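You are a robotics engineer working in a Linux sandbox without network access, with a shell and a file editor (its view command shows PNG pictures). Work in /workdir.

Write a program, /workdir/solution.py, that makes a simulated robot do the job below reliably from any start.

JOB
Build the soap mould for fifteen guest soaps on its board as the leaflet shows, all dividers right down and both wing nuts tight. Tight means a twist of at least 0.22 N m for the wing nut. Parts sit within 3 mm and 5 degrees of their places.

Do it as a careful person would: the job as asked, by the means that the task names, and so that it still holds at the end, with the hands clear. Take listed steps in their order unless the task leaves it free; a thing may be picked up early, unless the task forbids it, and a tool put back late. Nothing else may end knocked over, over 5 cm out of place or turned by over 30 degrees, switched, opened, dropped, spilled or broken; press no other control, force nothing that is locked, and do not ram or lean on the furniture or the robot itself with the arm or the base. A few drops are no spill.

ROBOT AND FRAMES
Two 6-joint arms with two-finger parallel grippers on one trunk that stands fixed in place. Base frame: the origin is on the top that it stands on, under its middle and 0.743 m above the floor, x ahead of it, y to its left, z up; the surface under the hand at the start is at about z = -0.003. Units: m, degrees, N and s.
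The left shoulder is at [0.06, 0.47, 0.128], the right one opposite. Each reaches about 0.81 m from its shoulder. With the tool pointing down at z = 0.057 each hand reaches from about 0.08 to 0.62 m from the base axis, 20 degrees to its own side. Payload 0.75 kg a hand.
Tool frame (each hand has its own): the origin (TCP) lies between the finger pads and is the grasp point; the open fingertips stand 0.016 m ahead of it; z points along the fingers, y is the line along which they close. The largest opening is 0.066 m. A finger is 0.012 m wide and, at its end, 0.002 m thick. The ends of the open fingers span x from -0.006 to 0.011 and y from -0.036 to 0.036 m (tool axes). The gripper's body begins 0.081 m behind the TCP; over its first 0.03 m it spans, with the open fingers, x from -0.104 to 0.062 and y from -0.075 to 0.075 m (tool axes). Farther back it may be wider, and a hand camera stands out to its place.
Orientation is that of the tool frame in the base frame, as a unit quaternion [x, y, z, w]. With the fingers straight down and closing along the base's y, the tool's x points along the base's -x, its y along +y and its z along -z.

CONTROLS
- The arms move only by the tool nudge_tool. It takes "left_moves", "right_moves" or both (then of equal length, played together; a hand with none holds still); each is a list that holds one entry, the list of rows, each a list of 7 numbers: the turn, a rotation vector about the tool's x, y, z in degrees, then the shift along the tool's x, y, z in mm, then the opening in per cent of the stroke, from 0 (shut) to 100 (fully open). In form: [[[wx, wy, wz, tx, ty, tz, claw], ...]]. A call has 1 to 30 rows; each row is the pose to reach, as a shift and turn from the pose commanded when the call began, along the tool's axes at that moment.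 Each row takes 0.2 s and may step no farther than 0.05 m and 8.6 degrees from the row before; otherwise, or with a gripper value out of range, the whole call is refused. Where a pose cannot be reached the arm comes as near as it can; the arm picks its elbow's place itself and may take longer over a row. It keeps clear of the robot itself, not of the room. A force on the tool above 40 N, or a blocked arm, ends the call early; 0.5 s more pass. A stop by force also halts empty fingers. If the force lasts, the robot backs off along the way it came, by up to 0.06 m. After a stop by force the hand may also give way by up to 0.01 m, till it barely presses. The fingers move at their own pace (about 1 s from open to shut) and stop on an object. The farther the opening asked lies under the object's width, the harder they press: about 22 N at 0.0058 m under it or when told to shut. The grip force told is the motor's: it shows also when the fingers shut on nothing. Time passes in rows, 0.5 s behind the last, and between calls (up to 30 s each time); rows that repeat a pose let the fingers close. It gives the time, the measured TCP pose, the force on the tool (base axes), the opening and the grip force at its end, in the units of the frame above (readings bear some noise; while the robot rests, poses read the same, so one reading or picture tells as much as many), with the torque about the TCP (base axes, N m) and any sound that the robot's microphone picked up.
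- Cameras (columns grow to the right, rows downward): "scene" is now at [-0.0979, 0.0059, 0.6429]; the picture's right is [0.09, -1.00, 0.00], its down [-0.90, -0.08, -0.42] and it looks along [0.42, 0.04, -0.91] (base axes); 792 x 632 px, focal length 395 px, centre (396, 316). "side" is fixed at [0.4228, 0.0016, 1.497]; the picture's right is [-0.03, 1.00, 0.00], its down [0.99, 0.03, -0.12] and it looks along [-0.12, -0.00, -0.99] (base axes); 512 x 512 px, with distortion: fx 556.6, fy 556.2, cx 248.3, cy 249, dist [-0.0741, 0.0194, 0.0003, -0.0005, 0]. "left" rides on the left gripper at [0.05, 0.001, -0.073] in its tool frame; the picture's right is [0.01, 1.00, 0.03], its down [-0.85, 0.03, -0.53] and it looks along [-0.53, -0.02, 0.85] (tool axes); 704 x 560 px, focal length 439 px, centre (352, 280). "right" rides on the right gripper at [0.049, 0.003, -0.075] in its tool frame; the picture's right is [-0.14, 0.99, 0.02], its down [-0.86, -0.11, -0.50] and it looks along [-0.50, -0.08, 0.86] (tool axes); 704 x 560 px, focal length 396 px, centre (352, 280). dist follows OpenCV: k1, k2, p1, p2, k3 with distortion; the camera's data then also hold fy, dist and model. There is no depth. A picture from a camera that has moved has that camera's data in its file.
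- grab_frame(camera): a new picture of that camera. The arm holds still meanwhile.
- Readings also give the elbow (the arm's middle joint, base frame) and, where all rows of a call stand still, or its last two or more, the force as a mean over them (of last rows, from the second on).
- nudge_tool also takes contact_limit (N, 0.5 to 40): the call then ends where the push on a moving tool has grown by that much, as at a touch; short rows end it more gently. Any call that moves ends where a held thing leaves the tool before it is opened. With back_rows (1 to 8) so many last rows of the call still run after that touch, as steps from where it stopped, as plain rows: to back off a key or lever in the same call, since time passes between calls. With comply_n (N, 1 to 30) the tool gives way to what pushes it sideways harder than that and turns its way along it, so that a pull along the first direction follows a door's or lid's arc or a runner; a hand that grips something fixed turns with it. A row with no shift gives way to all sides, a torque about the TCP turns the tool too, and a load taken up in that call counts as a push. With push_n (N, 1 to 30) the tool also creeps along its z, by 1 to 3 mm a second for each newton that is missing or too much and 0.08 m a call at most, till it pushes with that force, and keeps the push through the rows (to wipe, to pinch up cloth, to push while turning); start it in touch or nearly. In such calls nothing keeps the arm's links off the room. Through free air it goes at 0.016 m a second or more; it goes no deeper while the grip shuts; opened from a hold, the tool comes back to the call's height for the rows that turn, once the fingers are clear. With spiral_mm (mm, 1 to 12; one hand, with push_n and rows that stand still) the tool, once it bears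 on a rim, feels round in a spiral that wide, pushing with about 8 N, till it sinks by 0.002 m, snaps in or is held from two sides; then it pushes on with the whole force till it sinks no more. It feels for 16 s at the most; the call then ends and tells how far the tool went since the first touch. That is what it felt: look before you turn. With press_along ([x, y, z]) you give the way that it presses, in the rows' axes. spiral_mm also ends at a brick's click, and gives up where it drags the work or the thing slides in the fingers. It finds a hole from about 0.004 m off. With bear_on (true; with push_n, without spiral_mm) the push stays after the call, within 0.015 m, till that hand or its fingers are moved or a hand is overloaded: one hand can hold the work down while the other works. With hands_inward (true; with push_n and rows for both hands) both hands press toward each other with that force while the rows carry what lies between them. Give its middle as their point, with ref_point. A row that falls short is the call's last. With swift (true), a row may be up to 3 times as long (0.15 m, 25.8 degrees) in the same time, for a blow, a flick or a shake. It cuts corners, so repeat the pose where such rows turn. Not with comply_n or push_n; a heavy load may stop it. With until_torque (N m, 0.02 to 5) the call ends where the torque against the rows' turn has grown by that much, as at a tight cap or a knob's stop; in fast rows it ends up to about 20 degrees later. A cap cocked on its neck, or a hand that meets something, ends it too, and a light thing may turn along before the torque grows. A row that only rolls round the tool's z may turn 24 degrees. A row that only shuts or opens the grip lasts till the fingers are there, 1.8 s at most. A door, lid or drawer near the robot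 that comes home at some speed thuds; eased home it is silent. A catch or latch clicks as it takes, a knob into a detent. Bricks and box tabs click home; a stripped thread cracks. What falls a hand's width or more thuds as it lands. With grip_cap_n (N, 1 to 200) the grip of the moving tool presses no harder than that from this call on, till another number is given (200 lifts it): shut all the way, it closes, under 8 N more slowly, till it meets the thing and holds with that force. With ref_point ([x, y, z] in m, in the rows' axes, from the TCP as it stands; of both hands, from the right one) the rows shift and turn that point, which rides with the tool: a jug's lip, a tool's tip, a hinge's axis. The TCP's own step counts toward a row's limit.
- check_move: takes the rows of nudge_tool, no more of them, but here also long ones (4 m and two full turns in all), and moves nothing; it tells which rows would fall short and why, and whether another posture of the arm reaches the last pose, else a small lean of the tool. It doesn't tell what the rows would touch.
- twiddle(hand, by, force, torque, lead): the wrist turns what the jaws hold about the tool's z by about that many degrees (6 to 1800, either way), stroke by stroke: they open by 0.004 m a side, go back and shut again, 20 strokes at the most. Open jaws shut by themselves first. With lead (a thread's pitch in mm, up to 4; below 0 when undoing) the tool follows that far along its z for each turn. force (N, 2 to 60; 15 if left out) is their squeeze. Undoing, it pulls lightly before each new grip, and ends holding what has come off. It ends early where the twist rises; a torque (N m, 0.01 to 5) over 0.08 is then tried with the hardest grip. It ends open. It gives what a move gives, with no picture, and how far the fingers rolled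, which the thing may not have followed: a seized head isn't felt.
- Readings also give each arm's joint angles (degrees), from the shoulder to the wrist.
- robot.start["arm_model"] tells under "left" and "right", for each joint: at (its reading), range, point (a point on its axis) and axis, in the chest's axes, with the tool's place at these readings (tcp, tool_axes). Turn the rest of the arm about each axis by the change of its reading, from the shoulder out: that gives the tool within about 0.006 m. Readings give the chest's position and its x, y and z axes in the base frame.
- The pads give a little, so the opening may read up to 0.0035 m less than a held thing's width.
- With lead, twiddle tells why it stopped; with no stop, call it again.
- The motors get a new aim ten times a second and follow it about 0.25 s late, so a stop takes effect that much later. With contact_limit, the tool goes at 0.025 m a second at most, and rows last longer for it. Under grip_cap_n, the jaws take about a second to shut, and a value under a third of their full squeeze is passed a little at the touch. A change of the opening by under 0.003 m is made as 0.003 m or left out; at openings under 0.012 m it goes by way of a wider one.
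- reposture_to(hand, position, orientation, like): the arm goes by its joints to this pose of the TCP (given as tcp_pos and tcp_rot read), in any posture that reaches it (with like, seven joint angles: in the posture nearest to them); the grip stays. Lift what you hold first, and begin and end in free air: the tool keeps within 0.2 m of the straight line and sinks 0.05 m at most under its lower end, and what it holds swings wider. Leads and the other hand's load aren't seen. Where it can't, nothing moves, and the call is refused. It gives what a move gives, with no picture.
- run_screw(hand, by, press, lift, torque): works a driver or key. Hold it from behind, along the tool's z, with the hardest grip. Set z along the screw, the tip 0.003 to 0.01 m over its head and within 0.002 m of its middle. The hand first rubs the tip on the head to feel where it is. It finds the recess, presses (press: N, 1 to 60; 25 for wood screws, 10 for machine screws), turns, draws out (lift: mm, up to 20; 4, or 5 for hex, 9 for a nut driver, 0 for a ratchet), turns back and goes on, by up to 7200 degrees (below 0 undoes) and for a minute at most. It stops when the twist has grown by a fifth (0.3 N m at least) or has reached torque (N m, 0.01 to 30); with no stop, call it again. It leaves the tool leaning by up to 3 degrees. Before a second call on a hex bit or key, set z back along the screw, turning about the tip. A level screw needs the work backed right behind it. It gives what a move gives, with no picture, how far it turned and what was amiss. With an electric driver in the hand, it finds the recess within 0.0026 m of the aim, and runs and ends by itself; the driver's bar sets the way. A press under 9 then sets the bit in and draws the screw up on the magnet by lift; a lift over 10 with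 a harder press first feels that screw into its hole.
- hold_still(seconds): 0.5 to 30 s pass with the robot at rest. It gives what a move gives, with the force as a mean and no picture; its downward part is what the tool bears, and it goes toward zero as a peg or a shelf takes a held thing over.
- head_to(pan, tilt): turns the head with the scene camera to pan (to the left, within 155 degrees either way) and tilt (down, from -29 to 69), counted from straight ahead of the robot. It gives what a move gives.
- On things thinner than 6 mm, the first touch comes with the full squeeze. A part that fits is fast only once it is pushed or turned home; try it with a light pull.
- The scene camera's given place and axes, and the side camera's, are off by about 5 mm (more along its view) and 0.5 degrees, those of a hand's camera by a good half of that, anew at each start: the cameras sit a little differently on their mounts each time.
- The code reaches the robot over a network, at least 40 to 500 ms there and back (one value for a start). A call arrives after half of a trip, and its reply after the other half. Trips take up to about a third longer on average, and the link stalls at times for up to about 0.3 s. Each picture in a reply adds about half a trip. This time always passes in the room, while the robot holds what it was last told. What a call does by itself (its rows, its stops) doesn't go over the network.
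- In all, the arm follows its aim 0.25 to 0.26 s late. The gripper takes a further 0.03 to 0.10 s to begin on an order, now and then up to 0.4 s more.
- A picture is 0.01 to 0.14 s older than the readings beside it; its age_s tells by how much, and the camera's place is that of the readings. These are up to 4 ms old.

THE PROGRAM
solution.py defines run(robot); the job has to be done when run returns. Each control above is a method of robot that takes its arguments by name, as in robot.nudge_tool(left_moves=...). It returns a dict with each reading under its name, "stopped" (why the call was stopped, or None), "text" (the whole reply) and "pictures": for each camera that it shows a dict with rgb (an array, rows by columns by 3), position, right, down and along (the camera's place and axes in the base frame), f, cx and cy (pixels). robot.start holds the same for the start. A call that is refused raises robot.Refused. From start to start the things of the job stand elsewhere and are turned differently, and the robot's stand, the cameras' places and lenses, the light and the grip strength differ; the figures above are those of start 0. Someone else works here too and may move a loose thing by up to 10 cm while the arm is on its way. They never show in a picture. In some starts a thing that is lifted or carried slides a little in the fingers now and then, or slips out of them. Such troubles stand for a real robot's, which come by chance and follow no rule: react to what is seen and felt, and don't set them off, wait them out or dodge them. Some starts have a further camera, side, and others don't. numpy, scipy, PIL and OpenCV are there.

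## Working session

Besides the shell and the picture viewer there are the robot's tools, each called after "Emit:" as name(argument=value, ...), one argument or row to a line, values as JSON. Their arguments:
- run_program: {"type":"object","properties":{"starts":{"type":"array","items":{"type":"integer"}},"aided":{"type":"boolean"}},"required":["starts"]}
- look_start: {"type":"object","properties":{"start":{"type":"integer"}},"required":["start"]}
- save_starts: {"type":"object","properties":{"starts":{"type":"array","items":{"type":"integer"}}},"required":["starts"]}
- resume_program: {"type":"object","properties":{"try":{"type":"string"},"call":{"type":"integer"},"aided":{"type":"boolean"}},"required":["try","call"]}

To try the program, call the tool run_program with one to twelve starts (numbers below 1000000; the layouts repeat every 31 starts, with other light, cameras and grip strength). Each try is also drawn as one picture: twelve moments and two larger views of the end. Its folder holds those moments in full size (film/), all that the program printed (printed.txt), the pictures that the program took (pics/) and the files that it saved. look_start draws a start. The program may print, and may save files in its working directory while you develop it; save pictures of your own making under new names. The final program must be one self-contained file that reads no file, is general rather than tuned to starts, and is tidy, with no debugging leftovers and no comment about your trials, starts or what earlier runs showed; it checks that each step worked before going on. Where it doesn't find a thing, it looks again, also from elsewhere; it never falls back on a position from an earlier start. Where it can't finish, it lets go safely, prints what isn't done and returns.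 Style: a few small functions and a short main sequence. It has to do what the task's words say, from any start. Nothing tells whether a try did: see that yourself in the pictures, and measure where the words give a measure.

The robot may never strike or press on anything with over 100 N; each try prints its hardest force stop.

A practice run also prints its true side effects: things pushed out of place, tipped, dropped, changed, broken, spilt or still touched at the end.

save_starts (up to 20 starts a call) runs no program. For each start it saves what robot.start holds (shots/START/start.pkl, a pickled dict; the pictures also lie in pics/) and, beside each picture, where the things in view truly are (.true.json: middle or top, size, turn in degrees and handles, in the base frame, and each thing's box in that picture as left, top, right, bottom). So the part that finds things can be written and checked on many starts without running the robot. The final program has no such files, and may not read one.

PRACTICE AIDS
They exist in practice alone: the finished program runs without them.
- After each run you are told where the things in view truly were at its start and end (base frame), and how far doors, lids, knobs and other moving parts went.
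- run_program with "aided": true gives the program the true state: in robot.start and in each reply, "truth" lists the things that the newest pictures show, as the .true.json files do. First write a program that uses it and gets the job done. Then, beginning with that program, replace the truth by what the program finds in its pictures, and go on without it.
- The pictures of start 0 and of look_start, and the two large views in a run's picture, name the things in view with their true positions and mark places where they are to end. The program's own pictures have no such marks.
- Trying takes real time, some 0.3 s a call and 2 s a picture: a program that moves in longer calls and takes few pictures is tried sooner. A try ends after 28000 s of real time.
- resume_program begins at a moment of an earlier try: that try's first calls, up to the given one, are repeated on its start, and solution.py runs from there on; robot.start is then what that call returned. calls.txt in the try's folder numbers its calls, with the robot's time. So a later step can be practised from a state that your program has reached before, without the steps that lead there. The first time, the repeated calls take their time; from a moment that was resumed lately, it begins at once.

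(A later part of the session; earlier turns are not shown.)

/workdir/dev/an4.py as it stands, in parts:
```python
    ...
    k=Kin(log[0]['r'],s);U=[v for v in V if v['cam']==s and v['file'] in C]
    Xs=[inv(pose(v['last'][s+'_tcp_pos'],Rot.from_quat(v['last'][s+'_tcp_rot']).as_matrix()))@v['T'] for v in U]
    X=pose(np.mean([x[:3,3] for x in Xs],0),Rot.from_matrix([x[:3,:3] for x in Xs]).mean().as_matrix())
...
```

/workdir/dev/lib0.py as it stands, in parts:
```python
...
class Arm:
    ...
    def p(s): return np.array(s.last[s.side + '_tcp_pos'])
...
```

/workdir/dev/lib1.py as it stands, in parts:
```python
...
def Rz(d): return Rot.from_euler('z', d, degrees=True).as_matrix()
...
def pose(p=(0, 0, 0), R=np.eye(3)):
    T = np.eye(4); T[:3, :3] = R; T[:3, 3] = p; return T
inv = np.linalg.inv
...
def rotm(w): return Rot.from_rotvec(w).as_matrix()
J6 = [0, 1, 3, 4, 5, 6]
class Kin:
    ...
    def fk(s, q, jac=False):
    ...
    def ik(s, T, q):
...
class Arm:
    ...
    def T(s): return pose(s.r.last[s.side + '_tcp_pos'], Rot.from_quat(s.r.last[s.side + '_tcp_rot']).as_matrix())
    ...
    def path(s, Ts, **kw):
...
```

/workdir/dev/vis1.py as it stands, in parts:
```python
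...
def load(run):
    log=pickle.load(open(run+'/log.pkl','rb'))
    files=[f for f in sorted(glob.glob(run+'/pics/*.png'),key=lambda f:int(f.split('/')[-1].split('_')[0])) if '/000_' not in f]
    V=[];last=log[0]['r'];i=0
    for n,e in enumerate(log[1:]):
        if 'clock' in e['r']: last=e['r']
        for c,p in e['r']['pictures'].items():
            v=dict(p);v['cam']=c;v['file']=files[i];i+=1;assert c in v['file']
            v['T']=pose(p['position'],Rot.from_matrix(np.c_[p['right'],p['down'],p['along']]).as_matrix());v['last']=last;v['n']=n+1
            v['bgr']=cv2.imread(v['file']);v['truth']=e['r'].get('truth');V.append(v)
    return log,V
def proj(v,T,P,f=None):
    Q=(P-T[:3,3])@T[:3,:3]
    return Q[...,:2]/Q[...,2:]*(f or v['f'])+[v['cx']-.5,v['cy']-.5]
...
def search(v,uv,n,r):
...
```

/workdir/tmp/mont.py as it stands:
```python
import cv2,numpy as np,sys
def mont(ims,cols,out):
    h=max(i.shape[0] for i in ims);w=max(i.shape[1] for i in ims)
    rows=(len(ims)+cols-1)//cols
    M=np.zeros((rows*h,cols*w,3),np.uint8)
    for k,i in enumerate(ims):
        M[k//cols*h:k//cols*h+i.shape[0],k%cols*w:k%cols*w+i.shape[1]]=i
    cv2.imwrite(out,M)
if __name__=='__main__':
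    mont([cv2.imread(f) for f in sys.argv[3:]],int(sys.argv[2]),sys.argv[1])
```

View /workdir/tmp/m.png

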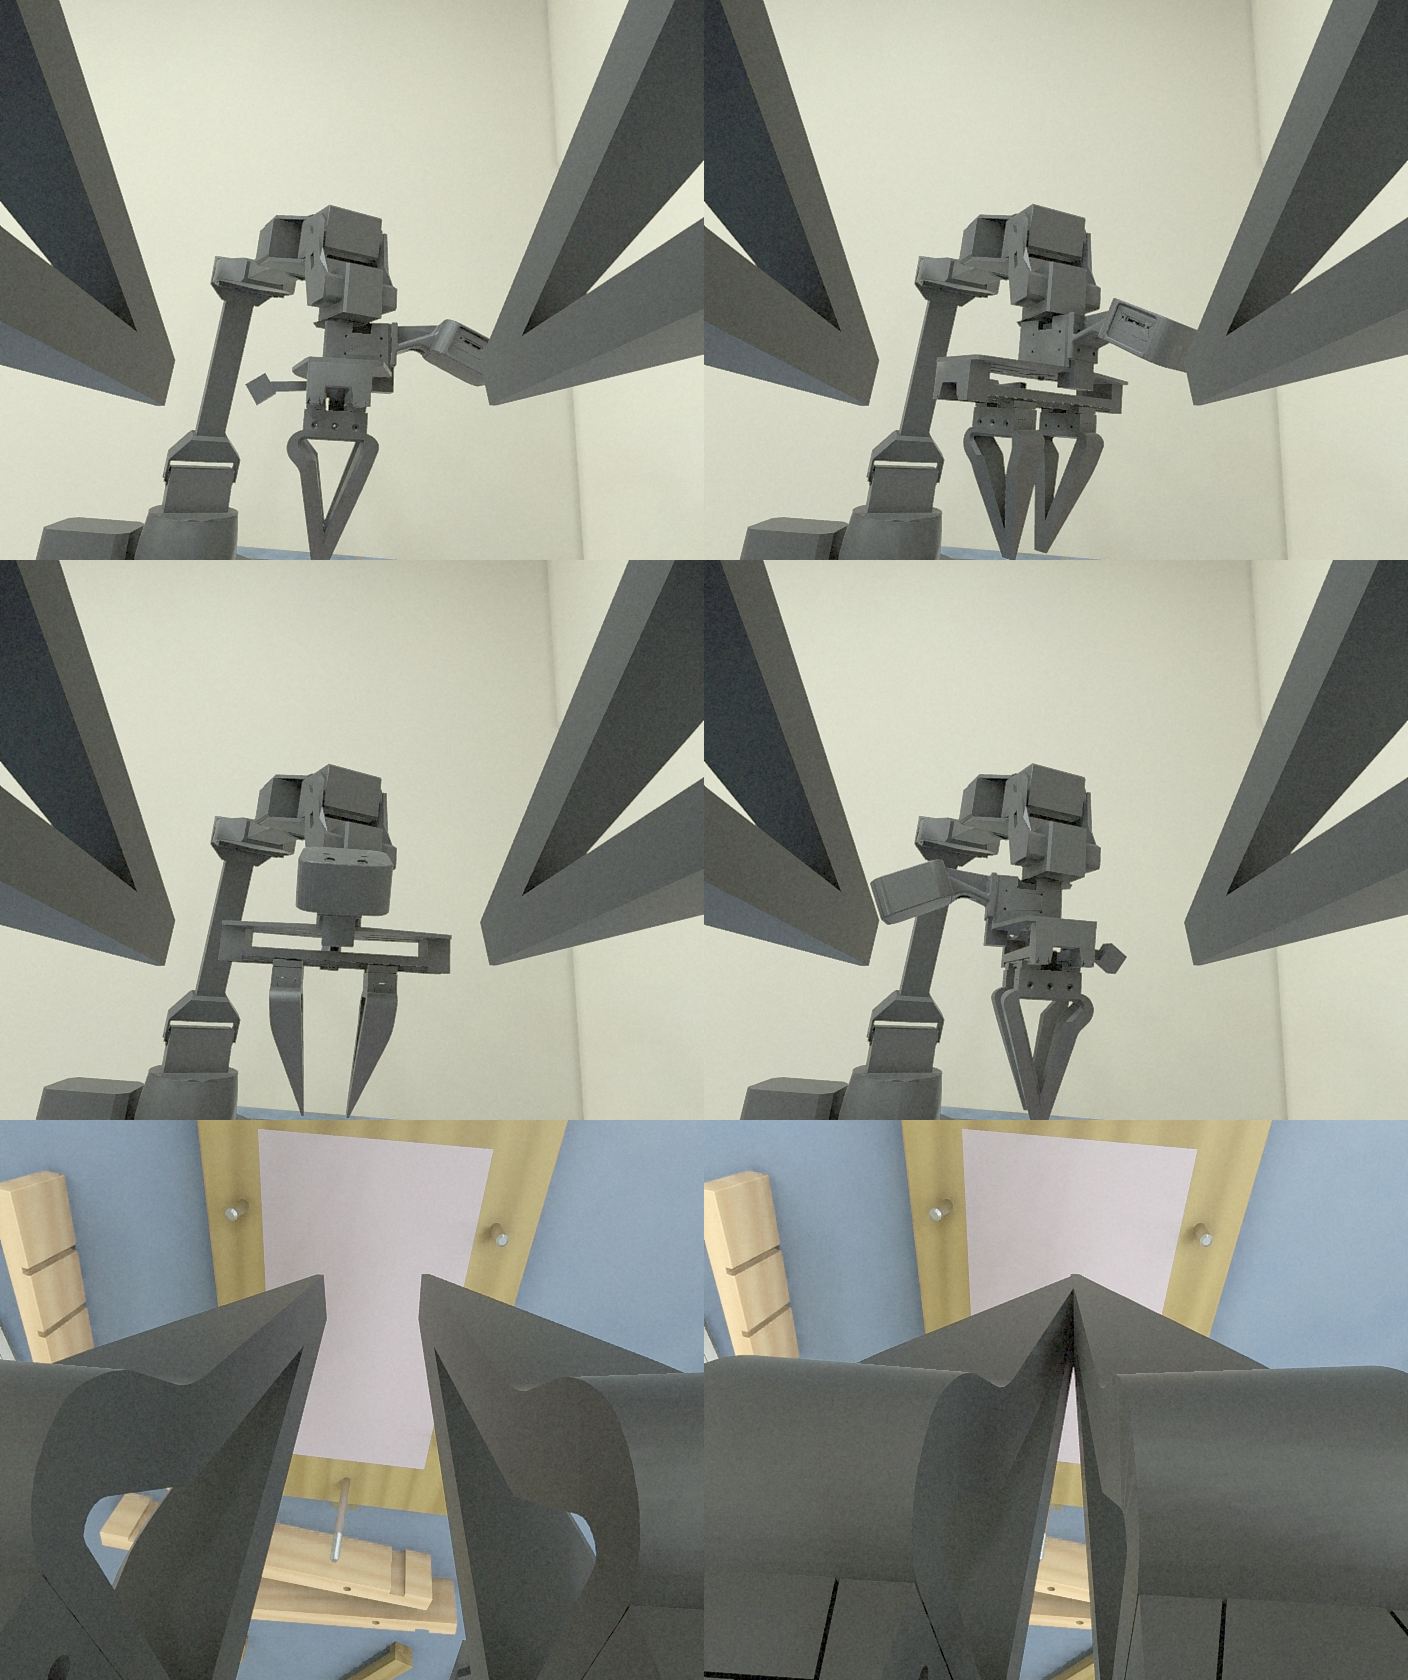

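```bash
cd /workdir; cat >> dev/vis1.py <<'E'
def pinkf(v):
    L=np.log(cv2.GaussianBlur(v['bgr'],(0,0),1.5).astype(float)+8)
    c=L[...,2]-L[...,0];g=L[...,1]-(L[...,0]+L[...,2])/2;l=L.mean(2)
    m=((l>np.percentile(l,92)-.3)&(g<np.percentile(g,5)+.05)&(c>-.05)&(c<.4)).astype(np.uint8)
    n,lab,st,_=cv2.connectedComponentsWithStats(cv2.morphologyEx(m,cv2.MORPH_OPEN,np.ones((5,5))))
    m=(lab==1+st[1:,4].argmax()).astype(np.float32)
    dark=v['bgr'].max(2)<60
    return np.repeat((cv2.GaussianBlur(m,(0,0),1)*100+100*~dark)[...,None],3,2).astype(np.float32)
def rect(a,b,z,N=30,m=.008):
    P=[];D=[]
    for s in(-1,1):
        for t in np.linspace(-1,1,N): P.append([t*(a-m),s*b,z]);D.append([1,0,0])
        for t in np.linspace(-1,1,N): P.append([s*a,t*(b-m),z]);D.append([0,1,0])
    return np.array(P),np.array(D,float)
def upd(T,x): return T@pose(x[:3],rotm(x[3:]))
def meas(v,T,P,D,r,w=None):
    uv=proj(v,T,P);t=proj(v,T,P+D*1e-4)-uv;t/=np.linalg.norm(t,axis=1)[:,None];n=t@[[0,1],[-1,0]]
    d,ok,g=search(w or v,uv,n,r);H,W=v['bgr'].shape[:2]
    e=uv+d[:,None]*n
    ok&=(e>3).all(1)&(e<[W-4,H-4]).all(1)
    return e,n,ok
def matfit(v,T,rs=(45,35,25,15,8,4,2,2)):
    w={'im':pinkf(v)};P,D=rect(.106,.057,0,60)
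    for r in rs:
        e,n,ok=meas(v,T,P,D,r,w if r>3 else None)
        f=lambda x:np.r_[((proj(v,upd(T,x),P)-e)*n).sum(1)[ok],x[:3]*r*100,x[3:]*r*2]
        s=least_squares(f,np.zeros(6),loss='soft_l1' if r>3 else 'cauchy',f_scale=r/6);T=upd(T,s.x)
    return T,np.median(abs(s.fun)),ok.sum()
def tcp(r,s): return pose(r[s+'_tcp_pos'],Rot.from_quat(r[s+'_tcp_rot']).as_matrix())
def campose(p): return pose(p['position'],Rot.from_matrix(np.c_[p['right'],p['down'],p['along']]).as_matrix())
E
cat > dev/an7.py <<'E'
from vis1 import *
st=int(sys.argv[1])
log,V=load(f'/workdir/runs/006_start{st}')
bx,by,ba=pickle.load(open('/workdir/tmp/boards.pkl','rb'))[st];B=pose([bx,by,.01],Rz(90+ba))
s='right';k=Kin(log[0]['r'],s);X=inv(tcp(log[0]['r'],s))@campose(log[0]['r']['pictures'][s])
np.set_printoptions(formatter={'float':lambda x:'%5.2f'%x})
C=None
for v in V:
    e=log[v['n']]
    if v['cam']!=s or 'cmd' not in e: continue
    first=C is None
    C,m,n=matfit(v,inv(B)@v['T']) if first else matfit(v,C@inv(pT)@v['T'],(8,4,2,2))
    pT=v['T'];q=np.radians(v['last'][s+'_joint angles'])[J6]
    qc=k.ik(e['cmd'],q);qr=k.ik(v['T']@inv(X),q);Tt=B@C@inv(X);qt=k.ik(Tt,q)
    if first: o=qt-qr;p0=Tt;qc0=qc;t0=qt
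    print(e['tag'][:2],'cmd1 %5.2f'%np.degrees(qc-qc0)[1],'r-c',np.degrees(qr-qc),'t-r',np.degrees(qt-qr-o),'true mm',(Tt-p0)[:3,3]*1e3,'t-r mm',(Tt-k.fk(qr+o))[:3,3]*1e3)
E
cd dev; python3 an7.py 1
```

```text
re cmd1  0.00 r-c [-0.17 -0.01  1.01 -0.01  0.04 -0.04] t-r [ 0.00  0.00  0.00  0.00  0.00  0.00] true mm [ 0.00  0.00  0.00] t-r mm [ 0.00  0.00 -0.00]
re cmd1  0.00 r-c [-0.14  0.00  0.99 -0.01  0.03  0.00] t-r [ 0.02  0.06 -0.10 -0.01  0.06  0.02] true mm [-0.16  0.45  0.04] t-r mm [ 0.02  0.23  0.02]
re cmd1  0.00 r-c [-0.14  0.00  0.99 -0.01  0.03  0.00] t-r [ 0.03  0.06 -0.10 -0.03  0.06  0.04] true mm [-0.20  0.48  0.03] t-r mm [-0.02  0.26  0.02]
re cmd1  0.00 r-c [-0.14  0.02  0.97 -0.01  0.04  0.01] t-r [ 0.02  0.06 -0.09 -0.02  0.07  0.02] true mm [-0.16  0.50  0.05] t-r mm [ 0.01  0.18  0.03]
st cmd1  0.25 r-c [-0.05  0.07  1.03  0.08 -0.25  0.09] t-r [-0.01  0.00 -0.00 -0.01  0.01  0.01] true mm [ 0.41  1.46 -1.82] t-r mm [ 0.11 -0.09 -0.01]
st cmd1  0.50 r-c [ 0.03  0.23  0.69  0.07 -0.13  0.18] t-r [-0.01 -0.02  0.07 -0.02 -0.05  0.03] true mm [ 1.28  2.69 -2.56] t-r mm [ 0.06 -0.19 -0.25]
st cmd1  0.75 r-c [ 0.06  0.10  0.89  0.16 -0.24  0.20] t-r [ 0.02 -0.01  0.03 -0.01 -0.01  0.06] true mm [ 1.38  2.71 -3.57] t-r mm [-0.14 -0.04 -0.10]
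st cmd1  1.00 r-c [ 0.16  0.08  0.98  0.15 -0.30  0.31] t-r [-0.00  0.01  0.05 -0.00 -0.07  0.05] true mm [ 1.76  3.06 -5.19] t-r mm [ 0.05  0.04 -0.32]
st cmd1  1.25 r-c [ 0.14  0.03  1.00  0.24 -0.39  0.31] t-r [ 0.00  0.00  0.07 -0.02 -0.08  0.06] true mm [ 2.67  3.25 -6.17] t-r mm [ 0.02 -0.05 -0.41]
st cmd1  1.50 r-c [ 0.08  0.07  1.05  0.26 -0.39  0.27] t-r [-0.01 -0.01  0.10 -0.01 -0.08  0.03] true mm [ 3.85  2.90 -7.77] t-r mm [ 0.00 -0.15 -0.40]
st cmd1  1.75 r-c [ 0.11  0.10  0.97  0.28 -0.34  0.33] t-r [ 0.01  0.05  0.00 -0.03 -0.02  0.03] true mm [ 4.72  3.43 -8.72] t-r mm [ 0.10  0.06 -0.38]
st cmd1  2.00 r-c [ 0.06 -0.06  1.10  0.36 -0.41  0.29] t-r [-0.02 -0.06  0.18 -0.01 -0.15  0.01] true mm [ 5.63  2.71 -9.38] t-r mm [ 0.07 -0.32 -0.51]
st cmd1  2.25 r-c [ 0.06  0.22  0.76  0.33 -0.25 -0.15] t-r [-0.01 -0.07  0.22 -0.01 -0.15  0.01] true mm [ 6.98  3.46 -11.02] t-r mm [-0.08 -0.43 -0.56]
st cmd1  2.50 r-c [ 0.00 -0.04  0.92  0.41 -0.33 -0.13] t-r [-0.03 -0.04  0.19 -0.01 -0.12  0.03] true mm [ 7.91  2.98 -11.02] t-r mm [ 0.03 -0.44 -0.67]
st cmd1  2.75 r-c [-0.00  0.01  1.02  0.43 -0.46 -0.11] t-r [-0.02 -0.01  0.12  0.02 -0.10  0.01] true mm [ 8.81  3.33 -12.95] t-r mm [-0.01 -0.19 -0.53]
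st cmd1  3.00 r-c [-0.03 -0.02  1.08  0.49 -0.47 -0.15] t-r [-0.05 -0.04  0.19  0.02 -0.13 -0.01] true mm [ 9.81  2.91 -14.27] t-r mm [ 0.11 -0.43 -0.68]
st cmd1  3.25 r-c [ 0.04  0.21  0.80  0.29 -0.03 -0.04] t-r [-0.01 -0.03  0.19 -0.02 -0.15  0.01] true mm [10.73  2.76 -15.79] t-r mm [ 0.01 -0.31 -0.78]
st cmd1  3.50 r-c [ 0.03  0.17  0.78  0.33 -0.08 -0.05] t-r [-0.02 -0.04  0.24  0.02 -0.20  0.03] true mm [11.58  3.03 -16.66] t-r mm [-0.10 -0.30 -0.95]
st cmd1  3.25 r-c [-0.04  0.42  0.62  0.25  0.00 -0.13] t-r [-0.02 -0.03  0.23  0.02 -0.20  0.03] true mm [11.58  3.06 -16.65] t-r mm [-0.10 -0.27 -0.94]
st cmd1  3.00 r-c [-0.11  0.69  0.42 -0.04  0.08 -0.21] t-r [-0.00 -0.03  0.22 -0.01 -0.17  0.04] true mm [12.32  2.85 -16.55] t-r mm [-0.10 -0.30 -0.91]
st cmd1  2.75 r-c [-0.14  0.93  0.29 -0.13  0.10 -0.21] t-r [-0.02 -0.05  0.24  0.00 -0.20  0.03] true mm [12.13  3.02 -16.59] t-r mm [-0.05 -0.36 -0.88]
st cmd1  2.50 r-c [-0.22  1.19  0.08 -0.00  0.04 -0.32] t-r [-0.02 -0.05  0.26  0.01 -0.21  0.04] true mm [11.89  3.89 -16.65] t-r mm [-0.05 -0.39 -0.99]
st cmd1  2.25 r-c [-0.21  1.44 -0.08 -0.08  0.12 -0.36] t-r [-0.00 -0.05  0.26 -0.01 -0.21  0.06] true mm [11.28  4.24 -16.63] t-r mm [-0.14 -0.33 -0.97]
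st cmd1  2.00 r-c [-0.18  1.73 -0.25 -0.15  0.20 -0.32] t-r [-0.05 -0.07  0.26  0.02 -0.17 -0.01] true mm [10.77  4.44 -16.64] t-r mm [ 0.02 -0.61 -0.77]
st cmd1  1.75 r-c [-0.10  1.93  0.48 -0.23 -0.48 -0.27] t-r [-0.05  0.00  0.14 -0.00 -0.14  0.02] true mm [ 9.44  4.33 -20.88] t-r mm [ 0.28 -0.31 -0.75]
st cmd1  1.50 r-c [-0.11  2.23  0.26 -0.31 -0.35 -0.26] t-r [-0.02 -0.01  0.17  0.00 -0.14  0.02] true mm [ 8.78  4.73 -20.90] t-r mm [-0.01 -0.28 -0.77]
st cmd1  1.25 r-c [-0.05  2.48  0.11 -0.38 -0.28 -0.20] t-r [-0.00 -0.05  0.22 -0.01 -0.18  0.03] true mm [ 7.78  5.15 -21.01] t-r mm [-0.13 -0.33 -0.77]
st cmd1  1.00 r-c [-0.11  2.43  0.27 -0.21 -0.24 -0.30] t-r [-0.02  0.03  0.10  0.01 -0.10  0.02] true mm [ 6.53  4.67 -20.28] t-r mm [ 0.08 -0.11 -0.74]
st cmd1  0.75 r-c [-0.07  2.71  0.05 -0.30 -0.10 -0.27] t-r [-0.02 -0.03  0.20 -0.01 -0.18  0.02] true mm [ 5.85  4.96 -20.28] t-r mm [ 0.07 -0.28 -0.82]
st cmd1  0.50 r-c [-0.11  2.83 -0.03 -0.12 -0.01  0.11] t-r [ 0.01 -0.01  0.14 -0.01 -0.13  0.08] true mm [ 4.50  5.24 -19.53] t-r mm [-0.07 -0.11 -0.61]
st cmd1  0.25 r-c [-0.11  2.31  0.26 -0.19 -0.32  0.10] t-r [-0.02  0.02  0.06  0.02 -0.10  0.01] true mm [ 3.80  4.96 -15.74] t-r mm [ 0.12  0.02 -0.53]
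st cmd1 -0.00 r-c [-0.05  2.36  0.15 -0.25 -0.22  0.16] t-r [-0.03  0.02  0.08 -0.01 -0.11 -0.00] true mm [ 2.84  5.04 -14.42] t-r mm [ 0.28 -0.12 -0.56]
di cmd1 -0.21 r-c [ 0.03  1.34  0.48 -0.05 -0.10  0.21] t-r [-0.06 -0.02  0.08  0.01 -0.07 -0.05] true mm [ 5.72  0.35 -5.57] t-r mm [ 0.32 -0.30 -0.25]
di cmd1 -0.13 r-c [ 0.01  1.06  0.50  0.11 -0.13 -0.05] t-r [-0.04 -0.02  0.09  0.03 -0.09 -0.06] true mm [ 0.45  4.64 -9.14] t-r mm [ 0.18 -0.15 -0.31]
di cmd1  0.78 r-c [ 0.00  1.08  0.57  0.12 -0.22 -0.18] t-r [ 0.10  0.15 -0.16 -0.02  0.03  0.15] true mm [-11.17  3.91 -13.62] t-r mm [-0.35  0.90 -0.36]
di cmd1  1.32 r-c [-0.03  1.24  0.53  0.01 -0.16  0.05] t-r [ 0.05  0.05  0.04  0.02 -0.11  0.12] true mm [-8.82  7.86 -19.57] t-r mm [-0.34  0.41 -0.64]
di cmd1  0.40 r-c [-0.07  1.35  0.53 -0.05 -0.09  0.05] t-r [-0.03 -0.05  0.17 -0.01 -0.17 -0.03] true mm [ 8.86  1.40 -13.96] t-r mm [ 0.19 -0.29 -0.54]
di cmd1 -1.17 r-c [ 0.08  1.48  0.37  0.02 -0.11  0.06] t-r [-0.01 -0.00  0.04  0.02 -0.04  0.02] true mm [ 0.37 -5.89 -8.18] t-r mm [-0.00 -0.06 -0.20]
```

```bash
cd /workdir; mkdir -p src; cat > src/a_geo.py <<'E'
"""Builds the soap mould: long walls, end walls, dividers, clamp bars, wing nuts.

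Every thing has a model made of convex solids. The models' edges are fitted to the pictures, which
places the things and the hands' cameras far better than the arms' readings do.
"""
from itertools import product

import cv2
import numpy as np
from numpy.linalg import inv, norm
from scipy.optimize import least_squares
from scipy.spatial import ConvexHull
from scipy.spatial.transform import Rotation

MM = 1e-3
DEG = np.pi / 180


class Trouble(Exception):
    """A step did not come out as it should."""


# ---------------------------------------------------------------- poses (4 x 4 matrices)

def rotation(vector):
    return cv2.Rodrigues(np.asarray(vector, float))[0]


def rotvec(R):
    return Rotation.from_matrix(R[..., :3, :3]).as_rotvec()


def pose(position=(0, 0, 0), R=np.eye(3)):
    T = np.eye(4)
    T[:3, :3], T[:3, 3] = R[:3, :3], position
    return T


def shift(x=0, y=0, z=0):
    """A shift by millimetres."""
    return pose(np.array([x, y, z]) * MM)


def turn(x=0, y=0, z=0):
    """A turn by a rotation vector in degrees."""
    return pose(R=rotation(np.array([x, y, z]) * DEG))


def motion(step):
    return pose(step[:3], rotation(step[3:]))


def apply(T, points):
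    return points @ T[:3, :3].T + T[:3, 3]


def gap(A, B):
    """Shift and turn that lead from pose A to pose B, in the outer axes."""
    return np.r_[B[:3, 3] - A[:3, 3], rotvec(B[:3, :3] @ A[:3, :3].T)]


def blend(A, B, share):
    step = gap(A, B) * share
    return pose(A[:3, 3] + step[:3], rotation(step[3:]) @ A[:3, :3])


def spread(x, y, z, rx, ry, rz):
    """How far a pose may be off, from millimetres and degrees."""
    return np.array([x * MM, y * MM, z * MM, rx * DEG, ry * DEG, rz * DEG])


def unit(vectors):
    return vectors / np.maximum(norm(vectors, axis=-1, keepdims=True), 1e-12)


E
cat > src/b_shape.py <<'E'
# ---------------------------------------------------------------- models of the things

# Colours against the table's: log brightness, red over blue, green over both.
TABLE, WOOD, PLANK, DARK_WOOD = (0, 0, 0), (.15, .85, .07), (0, .95, .06), (-.25, 1.05, .08)
MAT, PLATE, HOLE = (.4, .32, -.12), (.4, .35, 0), (-1, .85, .07)
STEEL, ROBOT = (np.nan, np.nan, np.nan), (-9, 0, 0)


def box(x0, x1, y0, y1, z0, z1):
    return np.array(list(product((x0, x1), (y0, y1), (z0, z1))), float)


def rod(x, y, radius, z0, z1, sides=10):
    angles = np.arange(sides) * 2 * np.pi / sides
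    return np.array([(x + radius * np.cos(a), y + radius * np.sin(a), z) for a in angles for z in (z0, z1)])


def slab(outline, half):
    return np.array([(x, y, z) for x, z in outline for y in (-half, half)], float)


def lands(half, middles, width):
    """The stretches that are left between slots."""
    ends = [-half] + [m + s * width / 2 for m in middles for s in (-1, 1)] + [half]
    return list(zip(ends[::2], ends[1::2]))


def hull(corners):
    """The face planes and the edges of a convex solid."""
    planes = ConvexHull(corners).equations
    planes = planes[np.unique(planes.round(5) + 0., axis=0, return_index=True)[1]]
    touch = (abs(corners @ planes[:, :3].T + planes[:, 3]) < 1e-7).astype(int)
    return planes, corners[np.argwhere(np.triu(touch @ touch.T >= 2, 1))]


class Shape:
    """Convex solids, given as (colour, corners in mm), with sample points on their edges."""

    def __init__(self, solids):
        self.colours = np.array([colour for colour, _ in solids], float)
        self.corners = [corners * MM for _, corners in solids]
        self.low, self.high = np.vstack(self.corners).min(0), np.vstack(self.corners).max(0)
        self.size, self.middle = self.high - self.low, (self.high + self.low) / 2
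        self.planes, edges = zip(*map(hull, self.corners))
        points, ways = [], []
        for a, b in np.vstack(edges):
            count = int(2.5 * np.sqrt(max(0, norm(b - a) / MM - .8)))
            points += [a + (b - a) * k / (count + 1) for k in range(1, count + 1)]
            ways += [unit(b - a)] * count
        self.points, self.ways = np.array(points), np.array(ways)

    def distance(self, points):
        """How far each point lies outside, or a little less."""
        return np.min([(points @ p[:, :3].T + p[:, 3]).max(1) for p in self.planes], 0)


class Body:
    def __init__(self, shape, T):
        self.shape, self.T = shape, T

    @property
    def middle(self):
        return apply(self.T, self.shape.middle)

    def distance(self, points):
        return self.shape.distance(apply(inv(self.T), points))


def entry(planes, eye, rays):
    """Where rays from one eye enter a convex solid; infinite if they miss. Also the face."""
    slope = rays @ planes[:, :3].T
    slope[slope == 0] = 1e-12
    reach = -(planes[:, :3] @ eye + planes[:, 3]) / slope
    near = np.where(slope < 0, reach, -np.inf)
    depth = near.max(1)
    hit = (depth > 0) & (depth < np.where(slope > 0, reach, np.inf).min(1))
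    return np.where(hit, depth, np.inf), near.argmax(1)


def trace(view, bodies, pixels):
    """What the model shows at these pixels: depth, colour and the surface's normal."""
    rays = view.rays(pixels)
    depth, colour = np.full(len(rays), 9.), np.zeros((len(rays), 3))
    normal = np.tile([0., 0, 1], (len(rays), 1))
    for body in bodies:
        eye, R = apply(inv(body.T), view.T[:3, 3]), body.T[:3, :3]
        for corners, planes, paint in zip(body.shape.corners, body.shape.planes, body.shape.colours):
            spots, far = view.project(apply(body.T, corners))
            if far.max() < 0:
                continue
            low, high = (spots.min(0), spots.max(0)) if far.min() > MM else (-np.inf, np.inf)
            some = np.flatnonzero(((pixels >= low) & (pixels <= high)).all(1))
            reach, face = entry(planes, eye, rays[some] @ R)
            first = reach < depth[some]
            some = some[first]
            depth[some], colour[some], normal[some] = reach[first], paint, planes[face[first], :3] @ R.T
    return depth, colour, normal


E
cat > src/c_parts.py <<'E'
STUD_X, STUD_TOP = 126, 78
BOARD = Shape([(PLANK, box(-155, 155, -88, 88, -15, -.02)), (MAT, box(-106, 106, -57, 57, -.02, 0))]
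              + [(STEEL, rod(x, y, 3, 0, 20)) for x in (-70, 70) for y in (-66, 66)]
              + [(STEEL, rod(x, 0, 3, 0, STUD_TOP)) for x in (-STUD_X, STUD_X)]
              + [(STEEL, box(s * 155, s * 177, -12, 12, -15, -13)) for s in (-1, 1)])
LONG_WALL = Shape([(WOOD, box(-142, 142, -9, 4, 0, 45))]
                  + [(WOOD, box(a, b, 4, 9, 0, 45)) for a, b in lands(142, (-112, 112), 13)]
                  + [(HOLE, rod(x, 0, 3.5, 45, 45.02, 14)) for x in (-70, 70)])
END_WALL = Shape([(WOOD, box(-61.5, 61.5, -6, 2, 0, 45))]
                 + [(WOOD, box(a, b, 2, 6, 0, 45)) for a, b in lands(61.5, (-19.5, 19.5), 4)])
CROSSINGS = (-64.5, -21.5, 21.5, 64.5)
LONG_DIVIDER = Shape([(PLATE, box(-109.5, 109.5, -1.5, 1.5, 0, 26))]
                     + [(PLATE, box(a, b, -1.5, 1.5, 26, 52)) for a, b in lands(109.5, CROSSINGS, 4)])
SHORT_DIVIDER = Shape([(PLATE, box(-56.5, 56.5, -1.5, 1.5, 26, 52))]
                      + [(PLATE, box(a, b, -1.5, 1.5, 0, 26)) for a, b in lands(56.5, (-19.5, 19.5), 4)])
BAR = Shape([(DARK_WOOD, box(-86, 86, -12, 12, 7, 21)), (HOLE, rod(0, 0, 3.8, 21, 21.02, 14))]
            + [(DARK_WOOD, box(s * 76, s * 86, -12, 12, 0, 7)) for s in (-1, 1)])


E
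cat > src/d_fit.py <<'E'
# ---------------------------------------------------------------- fitting models to pictures

def sample(image, pixels):
    """The picture's values at an array of pixel positions."""
    flat = pixels.reshape(-1, 2).astype(np.float32)
    padded = np.resize(flat, (len(flat) // 1000 + 1, 1000, 2))
    values = cv2.remap(image, padded, None, cv2.INTER_LINEAR, borderMode=cv2.BORDER_REPLICATE)
    return values.reshape(-1, *image.shape[2:])[:len(flat)].reshape(pixels.shape[:-1] + image.shape[2:])


def tones(rgb):
    """Log brightness, red over blue, green over both."""
    return np.log(rgb + 8.) @ np.float32([[1 / 3, 1, -.5], [1 / 3, 0, 1], [1 / 3, -1, -.5]])


def camera_pose(picture):
    axes = np.c_[picture['right'], picture['down'], picture['along']]
    return pose(picture['position'], Rotation.from_matrix(axes).as_matrix())


class View:
    """A picture with the pose of its camera."""

    def __init__(self, picture, T):
        self.T, self.f = T, picture['f']
        self.centre = np.array([picture['cx'], picture['cy']]) - .5
        self.rgb = cv2.GaussianBlur(np.asarray(picture['rgb'], np.float32), (0, 0), .7)

    def project(self, points):
        local = (points - self.T[:3, 3]) @ self.T[:3, :3]
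        return local[..., :2] / np.maximum(local[..., 2:], MM) * self.f + self.centre, local[..., 2]

    def rays(self, pixels):
        return np.c_[(pixels - self.centre) / self.f, np.ones(len(pixels))] @ self.T[:3, :3].T

    def shows(self, pixels):
        return ((pixels > 3) & (pixels < 2 * self.centre - 3)).all(-1)


class Edges:
    """The points of the bodies' edges that a view should show, with the contrast to expect."""

    def __init__(self, view, bodies, others):
        owner = np.concatenate([np.full(len(b.shape.points), k) for k, b in enumerate(bodies)])
        points = np.vstack([apply(b.T, b.shape.points) for b in bodies])
        ways = np.vstack([b.shape.ways @ b.T[:3, :3].T for b in bodies])
        pixels, far = view.project(points)
        along = view.project(points + ways * 1e-5)[0] - pixels
        seen = view.shows(pixels) & (far > .02) & (norm(along, axis=1) * far / view.f > .25e-5)
        owner, points, pixels, far, along = (a[seen] for a in (owner, points, pixels, far, unit(along)))
        across = along @ [[0, 1], [-1, 0]]
        probes = pixels + np.array([-2.2, -.03, .03, 2.2])[:, None, None] * across
        depth, colour, normal = (a.reshape(4, len(points), *a.shape[1:])
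                                 for a in trace(view, [*bodies, *others], probes.reshape(-1, 2)))
        colour[..., 0] -= .45 * (1 - np.clip(normal[..., 2], 0, 1))
        alike = (abs(np.diff(np.nan_to_num(colour[..., 1], nan=5), axis=0)) < .01) \
            & ((normal[1:] * normal[:-1]).sum(2) > .75) & ~(abs(np.diff(colour[..., 0], axis=0)) > .3)
        keep = (abs(depth[1:3].min(0) - far) < .6 * MM) & ~(colour[..., 0] < -5).any(0) \
            & (~alike[1] | (abs(depth[1] - depth[2]) > 5 * MM))
        self.view = view
        self.owner, self.points, self.pixels, self.far = owner[keep], points[keep], pixels[keep], far[keep]
        self.across, self.along, self.contrast = across[keep], along[keep], (colour[2] - colour[1])[keep]
        self.plain = (abs(np.nan_to_num(self.contrast, nan=1)) > [.35, .25, .1]).any(1)
        self.worth = np.where(alike[0] & alike[2], 1, .2)[keep] * np.where(self.plain, 1, .3)

    def search(self, reach):
        """Finds the picture's edges of fitting contrast within reach pixels of each point."""
        steps = np.arange(-reach - 1.5, reach + 1.6, .5)
        line = self.pixels[:, None] + steps[:, None] * self.across[:, None]
        rgb = sum(sample(self.view.rgb, line + k * self.along[:, None]) for k in (-1.2, 0, 1.2)) / 3
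        slope = norm(rgb[:, 2:] - rgb[:, :-2], axis=2)
        change = tones(rgb[:, 4:]) - tones(rgb[:, :-4])
        want = np.nan_to_num(self.contrast)[:, None]
        coloured = abs(want[..., 1]) > .4
        right = np.where(coloured, change[..., 1] * np.sign(want[..., 1]) > .15 * abs(change[..., 0]),
                         (abs(want[..., 0]) < .4) | (change[..., 0] * want[..., 0] > 0))
        before, here, after = slope[:, :-2], slope[:, 1:-1], slope[:, 2:]
        size = norm(change * [1, .7, 1], axis=2) ** 2
        self.strength = size / (size + .1 ** 2) * (right & (here > before) & (here >= after))
        self.offset = steps[2:-2] + .25 * np.clip((before - after) / np.minimum(before - 2 * here + after, -1e-6), -1, 1)

    def match(self, moved, width):
        """The edge nearest to each moved point, and how far it is believed."""
        belief = self.strength / (1 + ((self.offset - moved[:, None]) / width) ** 2) ** 2
        rows, best = np.arange(len(belief)), belief.argmax(1)
        return self.offset[rows, best], belief[rows, best]

    def slopes(self, bodies, groups):
        """How many pixels each point moves across its edge when a group moves by its spread."""
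        view = self.view
        lean = -((self.pixels - view.centre) * self.across).sum(1) / view.f
        push = np.c_[self.across, lean] @ view.T[:3, :3].T * (view.f / self.far)[:, None]
        columns = []
        for group in groups:
            sign = np.array([b in group.members for b in bodies], float)[self.owner] - (view in group.members)
            R, lever = group.T[:3, :3], self.points - group.T[:3, 3]
            columns.append(np.c_[push @ R, np.cross(lever, push) @ R] * sign[:, None] * group.spread)
        return np.hstack(columns)


class Group:
    """Bodies and views that a fit may move as one, about the frame T."""

    def __init__(self, members, T, spread):
        self.members, self.T, self.spread = members, T, spread

    def move(self, step):
        change = self.T @ motion(step * self.spread) @ inv(self.T)
        for member in (self, *self.members):
            member.T = change @ member.T


def fit(views, bodies, groups, others=(), reaches=(8, 3)):
    """Moves the groups until the bodies' edges lie on the pictures' edges; others only hide things.

    Gives for each body the share of its plain edge points that found an edge, and their number.
    """
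    total = np.zeros(6 * len(groups))
    for reach in reaches:
        sets = [Edges(view, bodies, others) for view in views]
        slopes = [edges.slopes(bodies, groups) for edges in sets]
        J, worth = np.vstack(slopes), np.concatenate([edges.worth for edges in sets])
        for edges in sets:
            edges.search(reach)
        step = np.zeros_like(total)
        for width in np.geomspace(reach, max(.7, reach / 8), 10):
            found, belief = np.hstack([edges.match(s @ step, width) for edges, s in zip(sets, slopes)])
            weighted = J.T * (belief * worth / max(.7, width / 2) ** 2)
            step = np.linalg.solve(weighted @ J + np.eye(len(step)), weighted @ found - total)
        total += step
        for group, part in zip(groups, step.reshape(-1, 6)):
            group.move(part)
    belief = np.concatenate([edges.match(s @ step, 1.5)[1] for edges, s in zip(sets, slopes)])
    owner = np.concatenate([edges.owner for edges in sets])
    count = np.bincount(owner, worth, len(bodies))
    return np.bincount(owner, worth * (belief > .2), len(bodies)) / np.maximum(count, 1), count


E
cat > dev/eng.py <<'E'
import sys,glob,pickle,json,time,os
sys.path.insert(0,'/workdir/tmp')
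from mont import mont
for f in sorted(glob.glob('/workdir/src/*.py')): exec(compile(open(f).read(),f,'exec'))
np.set_printoptions(precision=2,suppress=True,linewidth=200)
def load(run):
    log=pickle.load(open(run+'/log.pkl','rb'))
    files=[f for f in sorted(glob.glob(run+'/pics/*.png'),key=lambda f:int(f.split('/')[-1].split('_')[0])) if '/000_' not in f]
    V=[];last=log[0]['r'];i=0
    for n,e in enumerate(log[1:]):
        if 'clock' in e['r']: last=e['r']
        for c,p in e['r']['pictures'].items():
            v=dict(p);v['cam']=c;v['file']=files[i];i+=1;assert c in v['file']
            v['last']=last;v['n']=n+1
            v['rgb']=cv2.imread(v['file'])[...,::-1];v['truth']=e['r'].get('truth');V.append(v)
    return log,V
def draw(view,bodies,others=(),crop=None,s=2,gam=1):
    e=Edges(view,bodies,others);e.search(3);_,b=e.match(np.zeros(len(e.points)),1.5)
    x0,y0,x1,y1=crop or (0,0,*view.rgb.shape[1::-1])
    im=cv2.resize((255*(view.rgb[y0:y1,x0:x1,::-1]/255)**gam).astype(np.uint8),None,fx=s,fy=s,interpolation=cv2.INTER_CUBIC)
    for p,k in zip(e.pixels,b):
        cv2.circle(im,tuple(np.round((((p-[x0,y0]+.5)*s-.5)*8)).astype(int).tolist()),8 if s>1.5 else 5,(0,255,0) if k>.2 else (0,0,255),-1,cv2.LINE_AA,3)
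    return im
def sh(g): return np.r_[g[:3]/MM,g[3:]/DEG].round(2)
E
cat > dev/g1.py <<'E'
from eng import *
log,V=load('/workdir/runs/005_start0')
C=dict(pickle.load(open('/workdir/tmp/C.pkl','rb')))
N={v['file'].split('/')[-1][:3]:v for v in V}
b=Body(BOARD,np.eye(4))
ims=[]
for n in('090','041','026','071'):
    w=View(N[n],C[N[n]['file']]);t=time.time();ims.append(draw(w,[b],s=1.25));print(time.time()-t)
mont(ims,2,'/workdir/tmp/m.png')
E
cd dev; python3 g1.py
```

```text
0.023853778839111328
0.01616501808166504
0.011975288391113281
0.014316797256469727
```

View /workdir/tmp/m.png

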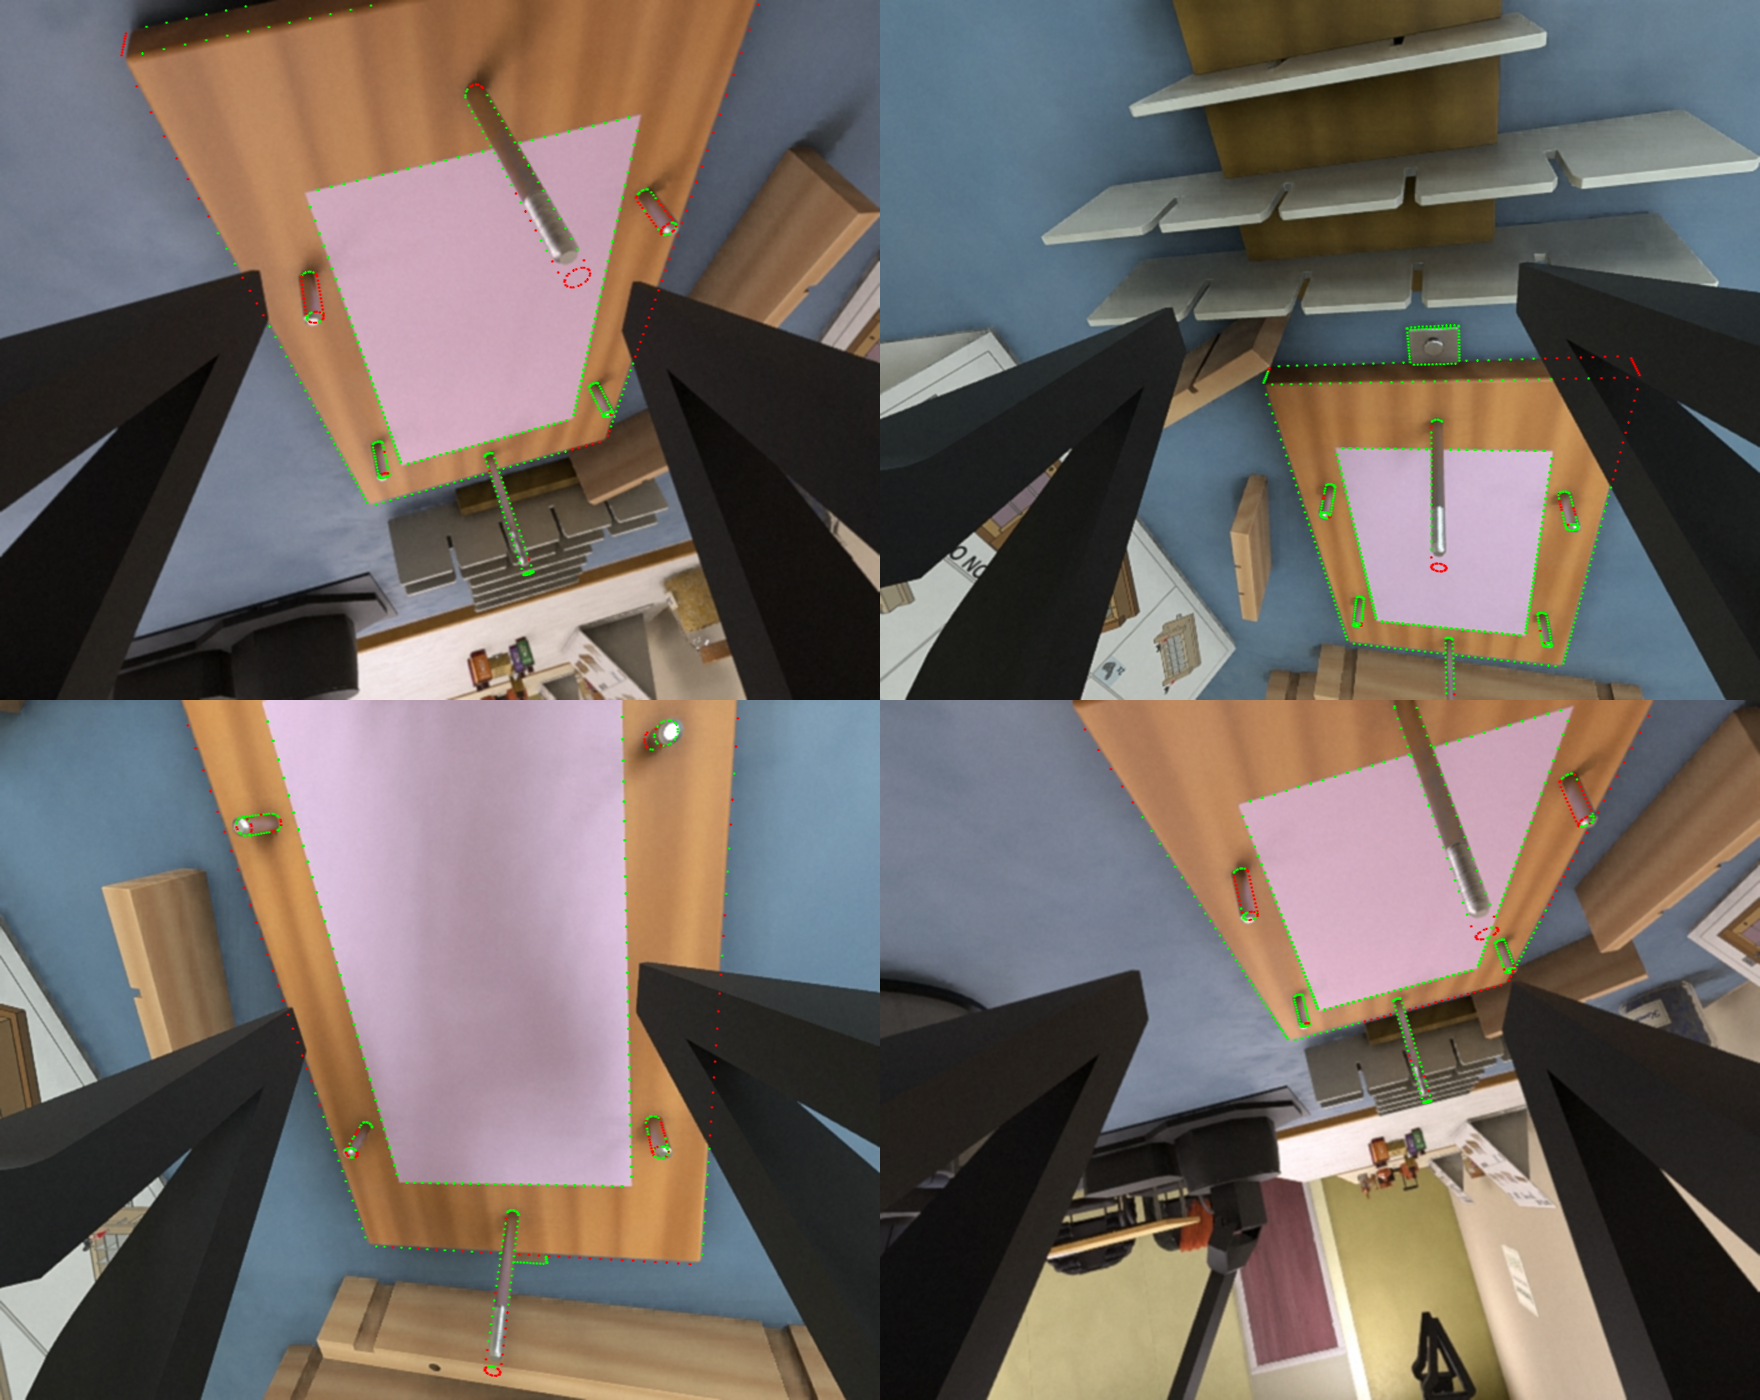

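```bash
cd /workdir; cat >> dev/eng.py <<'E'
from scipy.spatial import cKDTree
def refine(make,par,items,reaches=(6,4,3,2,2),sig=1.,hide=None):
    """items: list of (view, [poses of the body], groups maker, others)"""
    names=list(par);p=np.array([par[k] for k in names],float);p0=p.copy()
    for reach in reaches:
        S=make(**dict(zip(names,p)));dS=[(make(**dict(zip(names,p+1e-4*e))).points-S.points)/1e-4 for e in np.eye(len(p))]
        tree=cKDTree(S.points);rows=[]
        groups=[]
        for it in items: groups+=[g for g in it[3] if g not in groups]
        sets=[];Js=[]
        for view,mine,rest,_,others in items:
            for b in mine: b.shape=S
            e=Edges(view,mine+rest,others);e.search(reach)
            Jp=np.zeros((len(e.points),len(p)))
            for k,b in enumerate(mine):
                m=e.owner==k;idx=tree.query(apply(inv(b.T),e.points[m]))[1]
                for j,d in enumerate(dS): Jp[m,j]=((view.project(e.points[m]+1e-3*d[idx]@b.T[:3,:3].T)[0]-e.pixels[m])*e.across[m]).sum(1)/1e-3*sig
            sets.append(e);Js.append(np.c_[Jp,e.slopes(mine+rest,groups)])
        J=np.vstack(Js);worth=np.concatenate([e.worth for e in sets]);step=np.zeros(J.shape[1])
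        tot=np.r_[(p-p0)/sig,np.concatenate([getattr(g,'tot',np.zeros(6)) for g in groups])]
        for width in np.geomspace(reach,.7,10):
            found,belief=np.hstack([e.match(s@step,width) for e,s in zip(sets,Js)])
            W=J.T*(belief*worth/max(.5,width/2)**2);H=W@J+np.eye(len(step));step=np.linalg.solve(H,W@found-tot)
        p+=step[:len(p)]*sig
        for g,s in zip(groups,step[len(p):].reshape(-1,6)): g.move(s);g.tot=getattr(g,'tot',0)+s
    sd=np.sqrt(np.diag(inv(H)))*sig
    print(' '.join('%s=%.2f(%.2f)'%t for t in zip(names,p,sd)),'res',np.median(abs(found-J@step)[belief>.2]).round(2),'share',(belief>.2).mean().round(2))
    return dict(zip(names,p))
E
cat > dev/g2.py <<'E'
from eng import *
log,V=load('/workdir/runs/005_start0')
C=dict(pickle.load(open('/workdir/tmp/C.pkl','rb')))
N={v['file'].split('/')[-1][:3]:v for v in V}
def board(a,b,h,r,m,px,py,ph,pr,sx,st,sr):
    rr=np.vstack([box(-a+r*(1-np.cos(t)),a-r*(1-np.cos(t)),-b+r*(1-np.cos(t)),b-r*(1-np.cos(t)),-h+r*(1-np.sin(t)),-m-r*(1-np.sin(t))) for t in np.radians([0,30,60,90])])
    return Shape([(PLANK,rr),(MAT,box(-106,106,-57,57,-.02,0))]+[(STEEL,np.r_[rod(x*px,y*py,pr,-m,ph-2.),rod(x*px,y*py,pr-1.2,ph,ph)[::2]]) for x in(-1,1) for y in(-1,1)]+[(STEEL,np.r_[rod(x*sx,0,sr,-m,st-1.5),rod(x*sx,0,sr-1.,st,st)[::2]]) for x in(-1,1)])
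b=Body(BOARD,np.eye(4))
W={n:View(v,C[v['file']]) for n,v in N.items() if v['file'] in C and v['cam']!='scene'}
items=[(w,[b],[],[Group([w],w.T,spread(3,3,3,1,1,1))],[]) for w in W.values()]
refine(board,dict(a=155,b=87,h=15,r=1.5,m=.3,px=70,py=66,ph=20,pr=3,sx=126,st=73,sr=2.8),items)
pickle.dump({n:w.T for n,w in W.items()},open('/workdir/tmp/C2.pkl','wb'))
mont([draw(W['090'],[b],crop=(390,130,560,230),s=5),draw(W['026'],[b],crop=(140,60,310,160),s=5)],2,'/workdir/tmp/m.png')
E
cd dev; time python3 g2.py
```

```text
a=154.65(0.04) b=87.73(0.02) h=16.64(0.08) r=1.86(0.08) m=0.09(0.02) px=69.93(0.01) py=66.92(0.01) ph=21.83(0.03) pr=3.02(0.01) sx=126.88(0.02) st=72.77(0.03) sr=2.99(0.01) res 0.09 share 0.85
real	0m5.407s
user	0m8.471s
sys	0m0.266s
```

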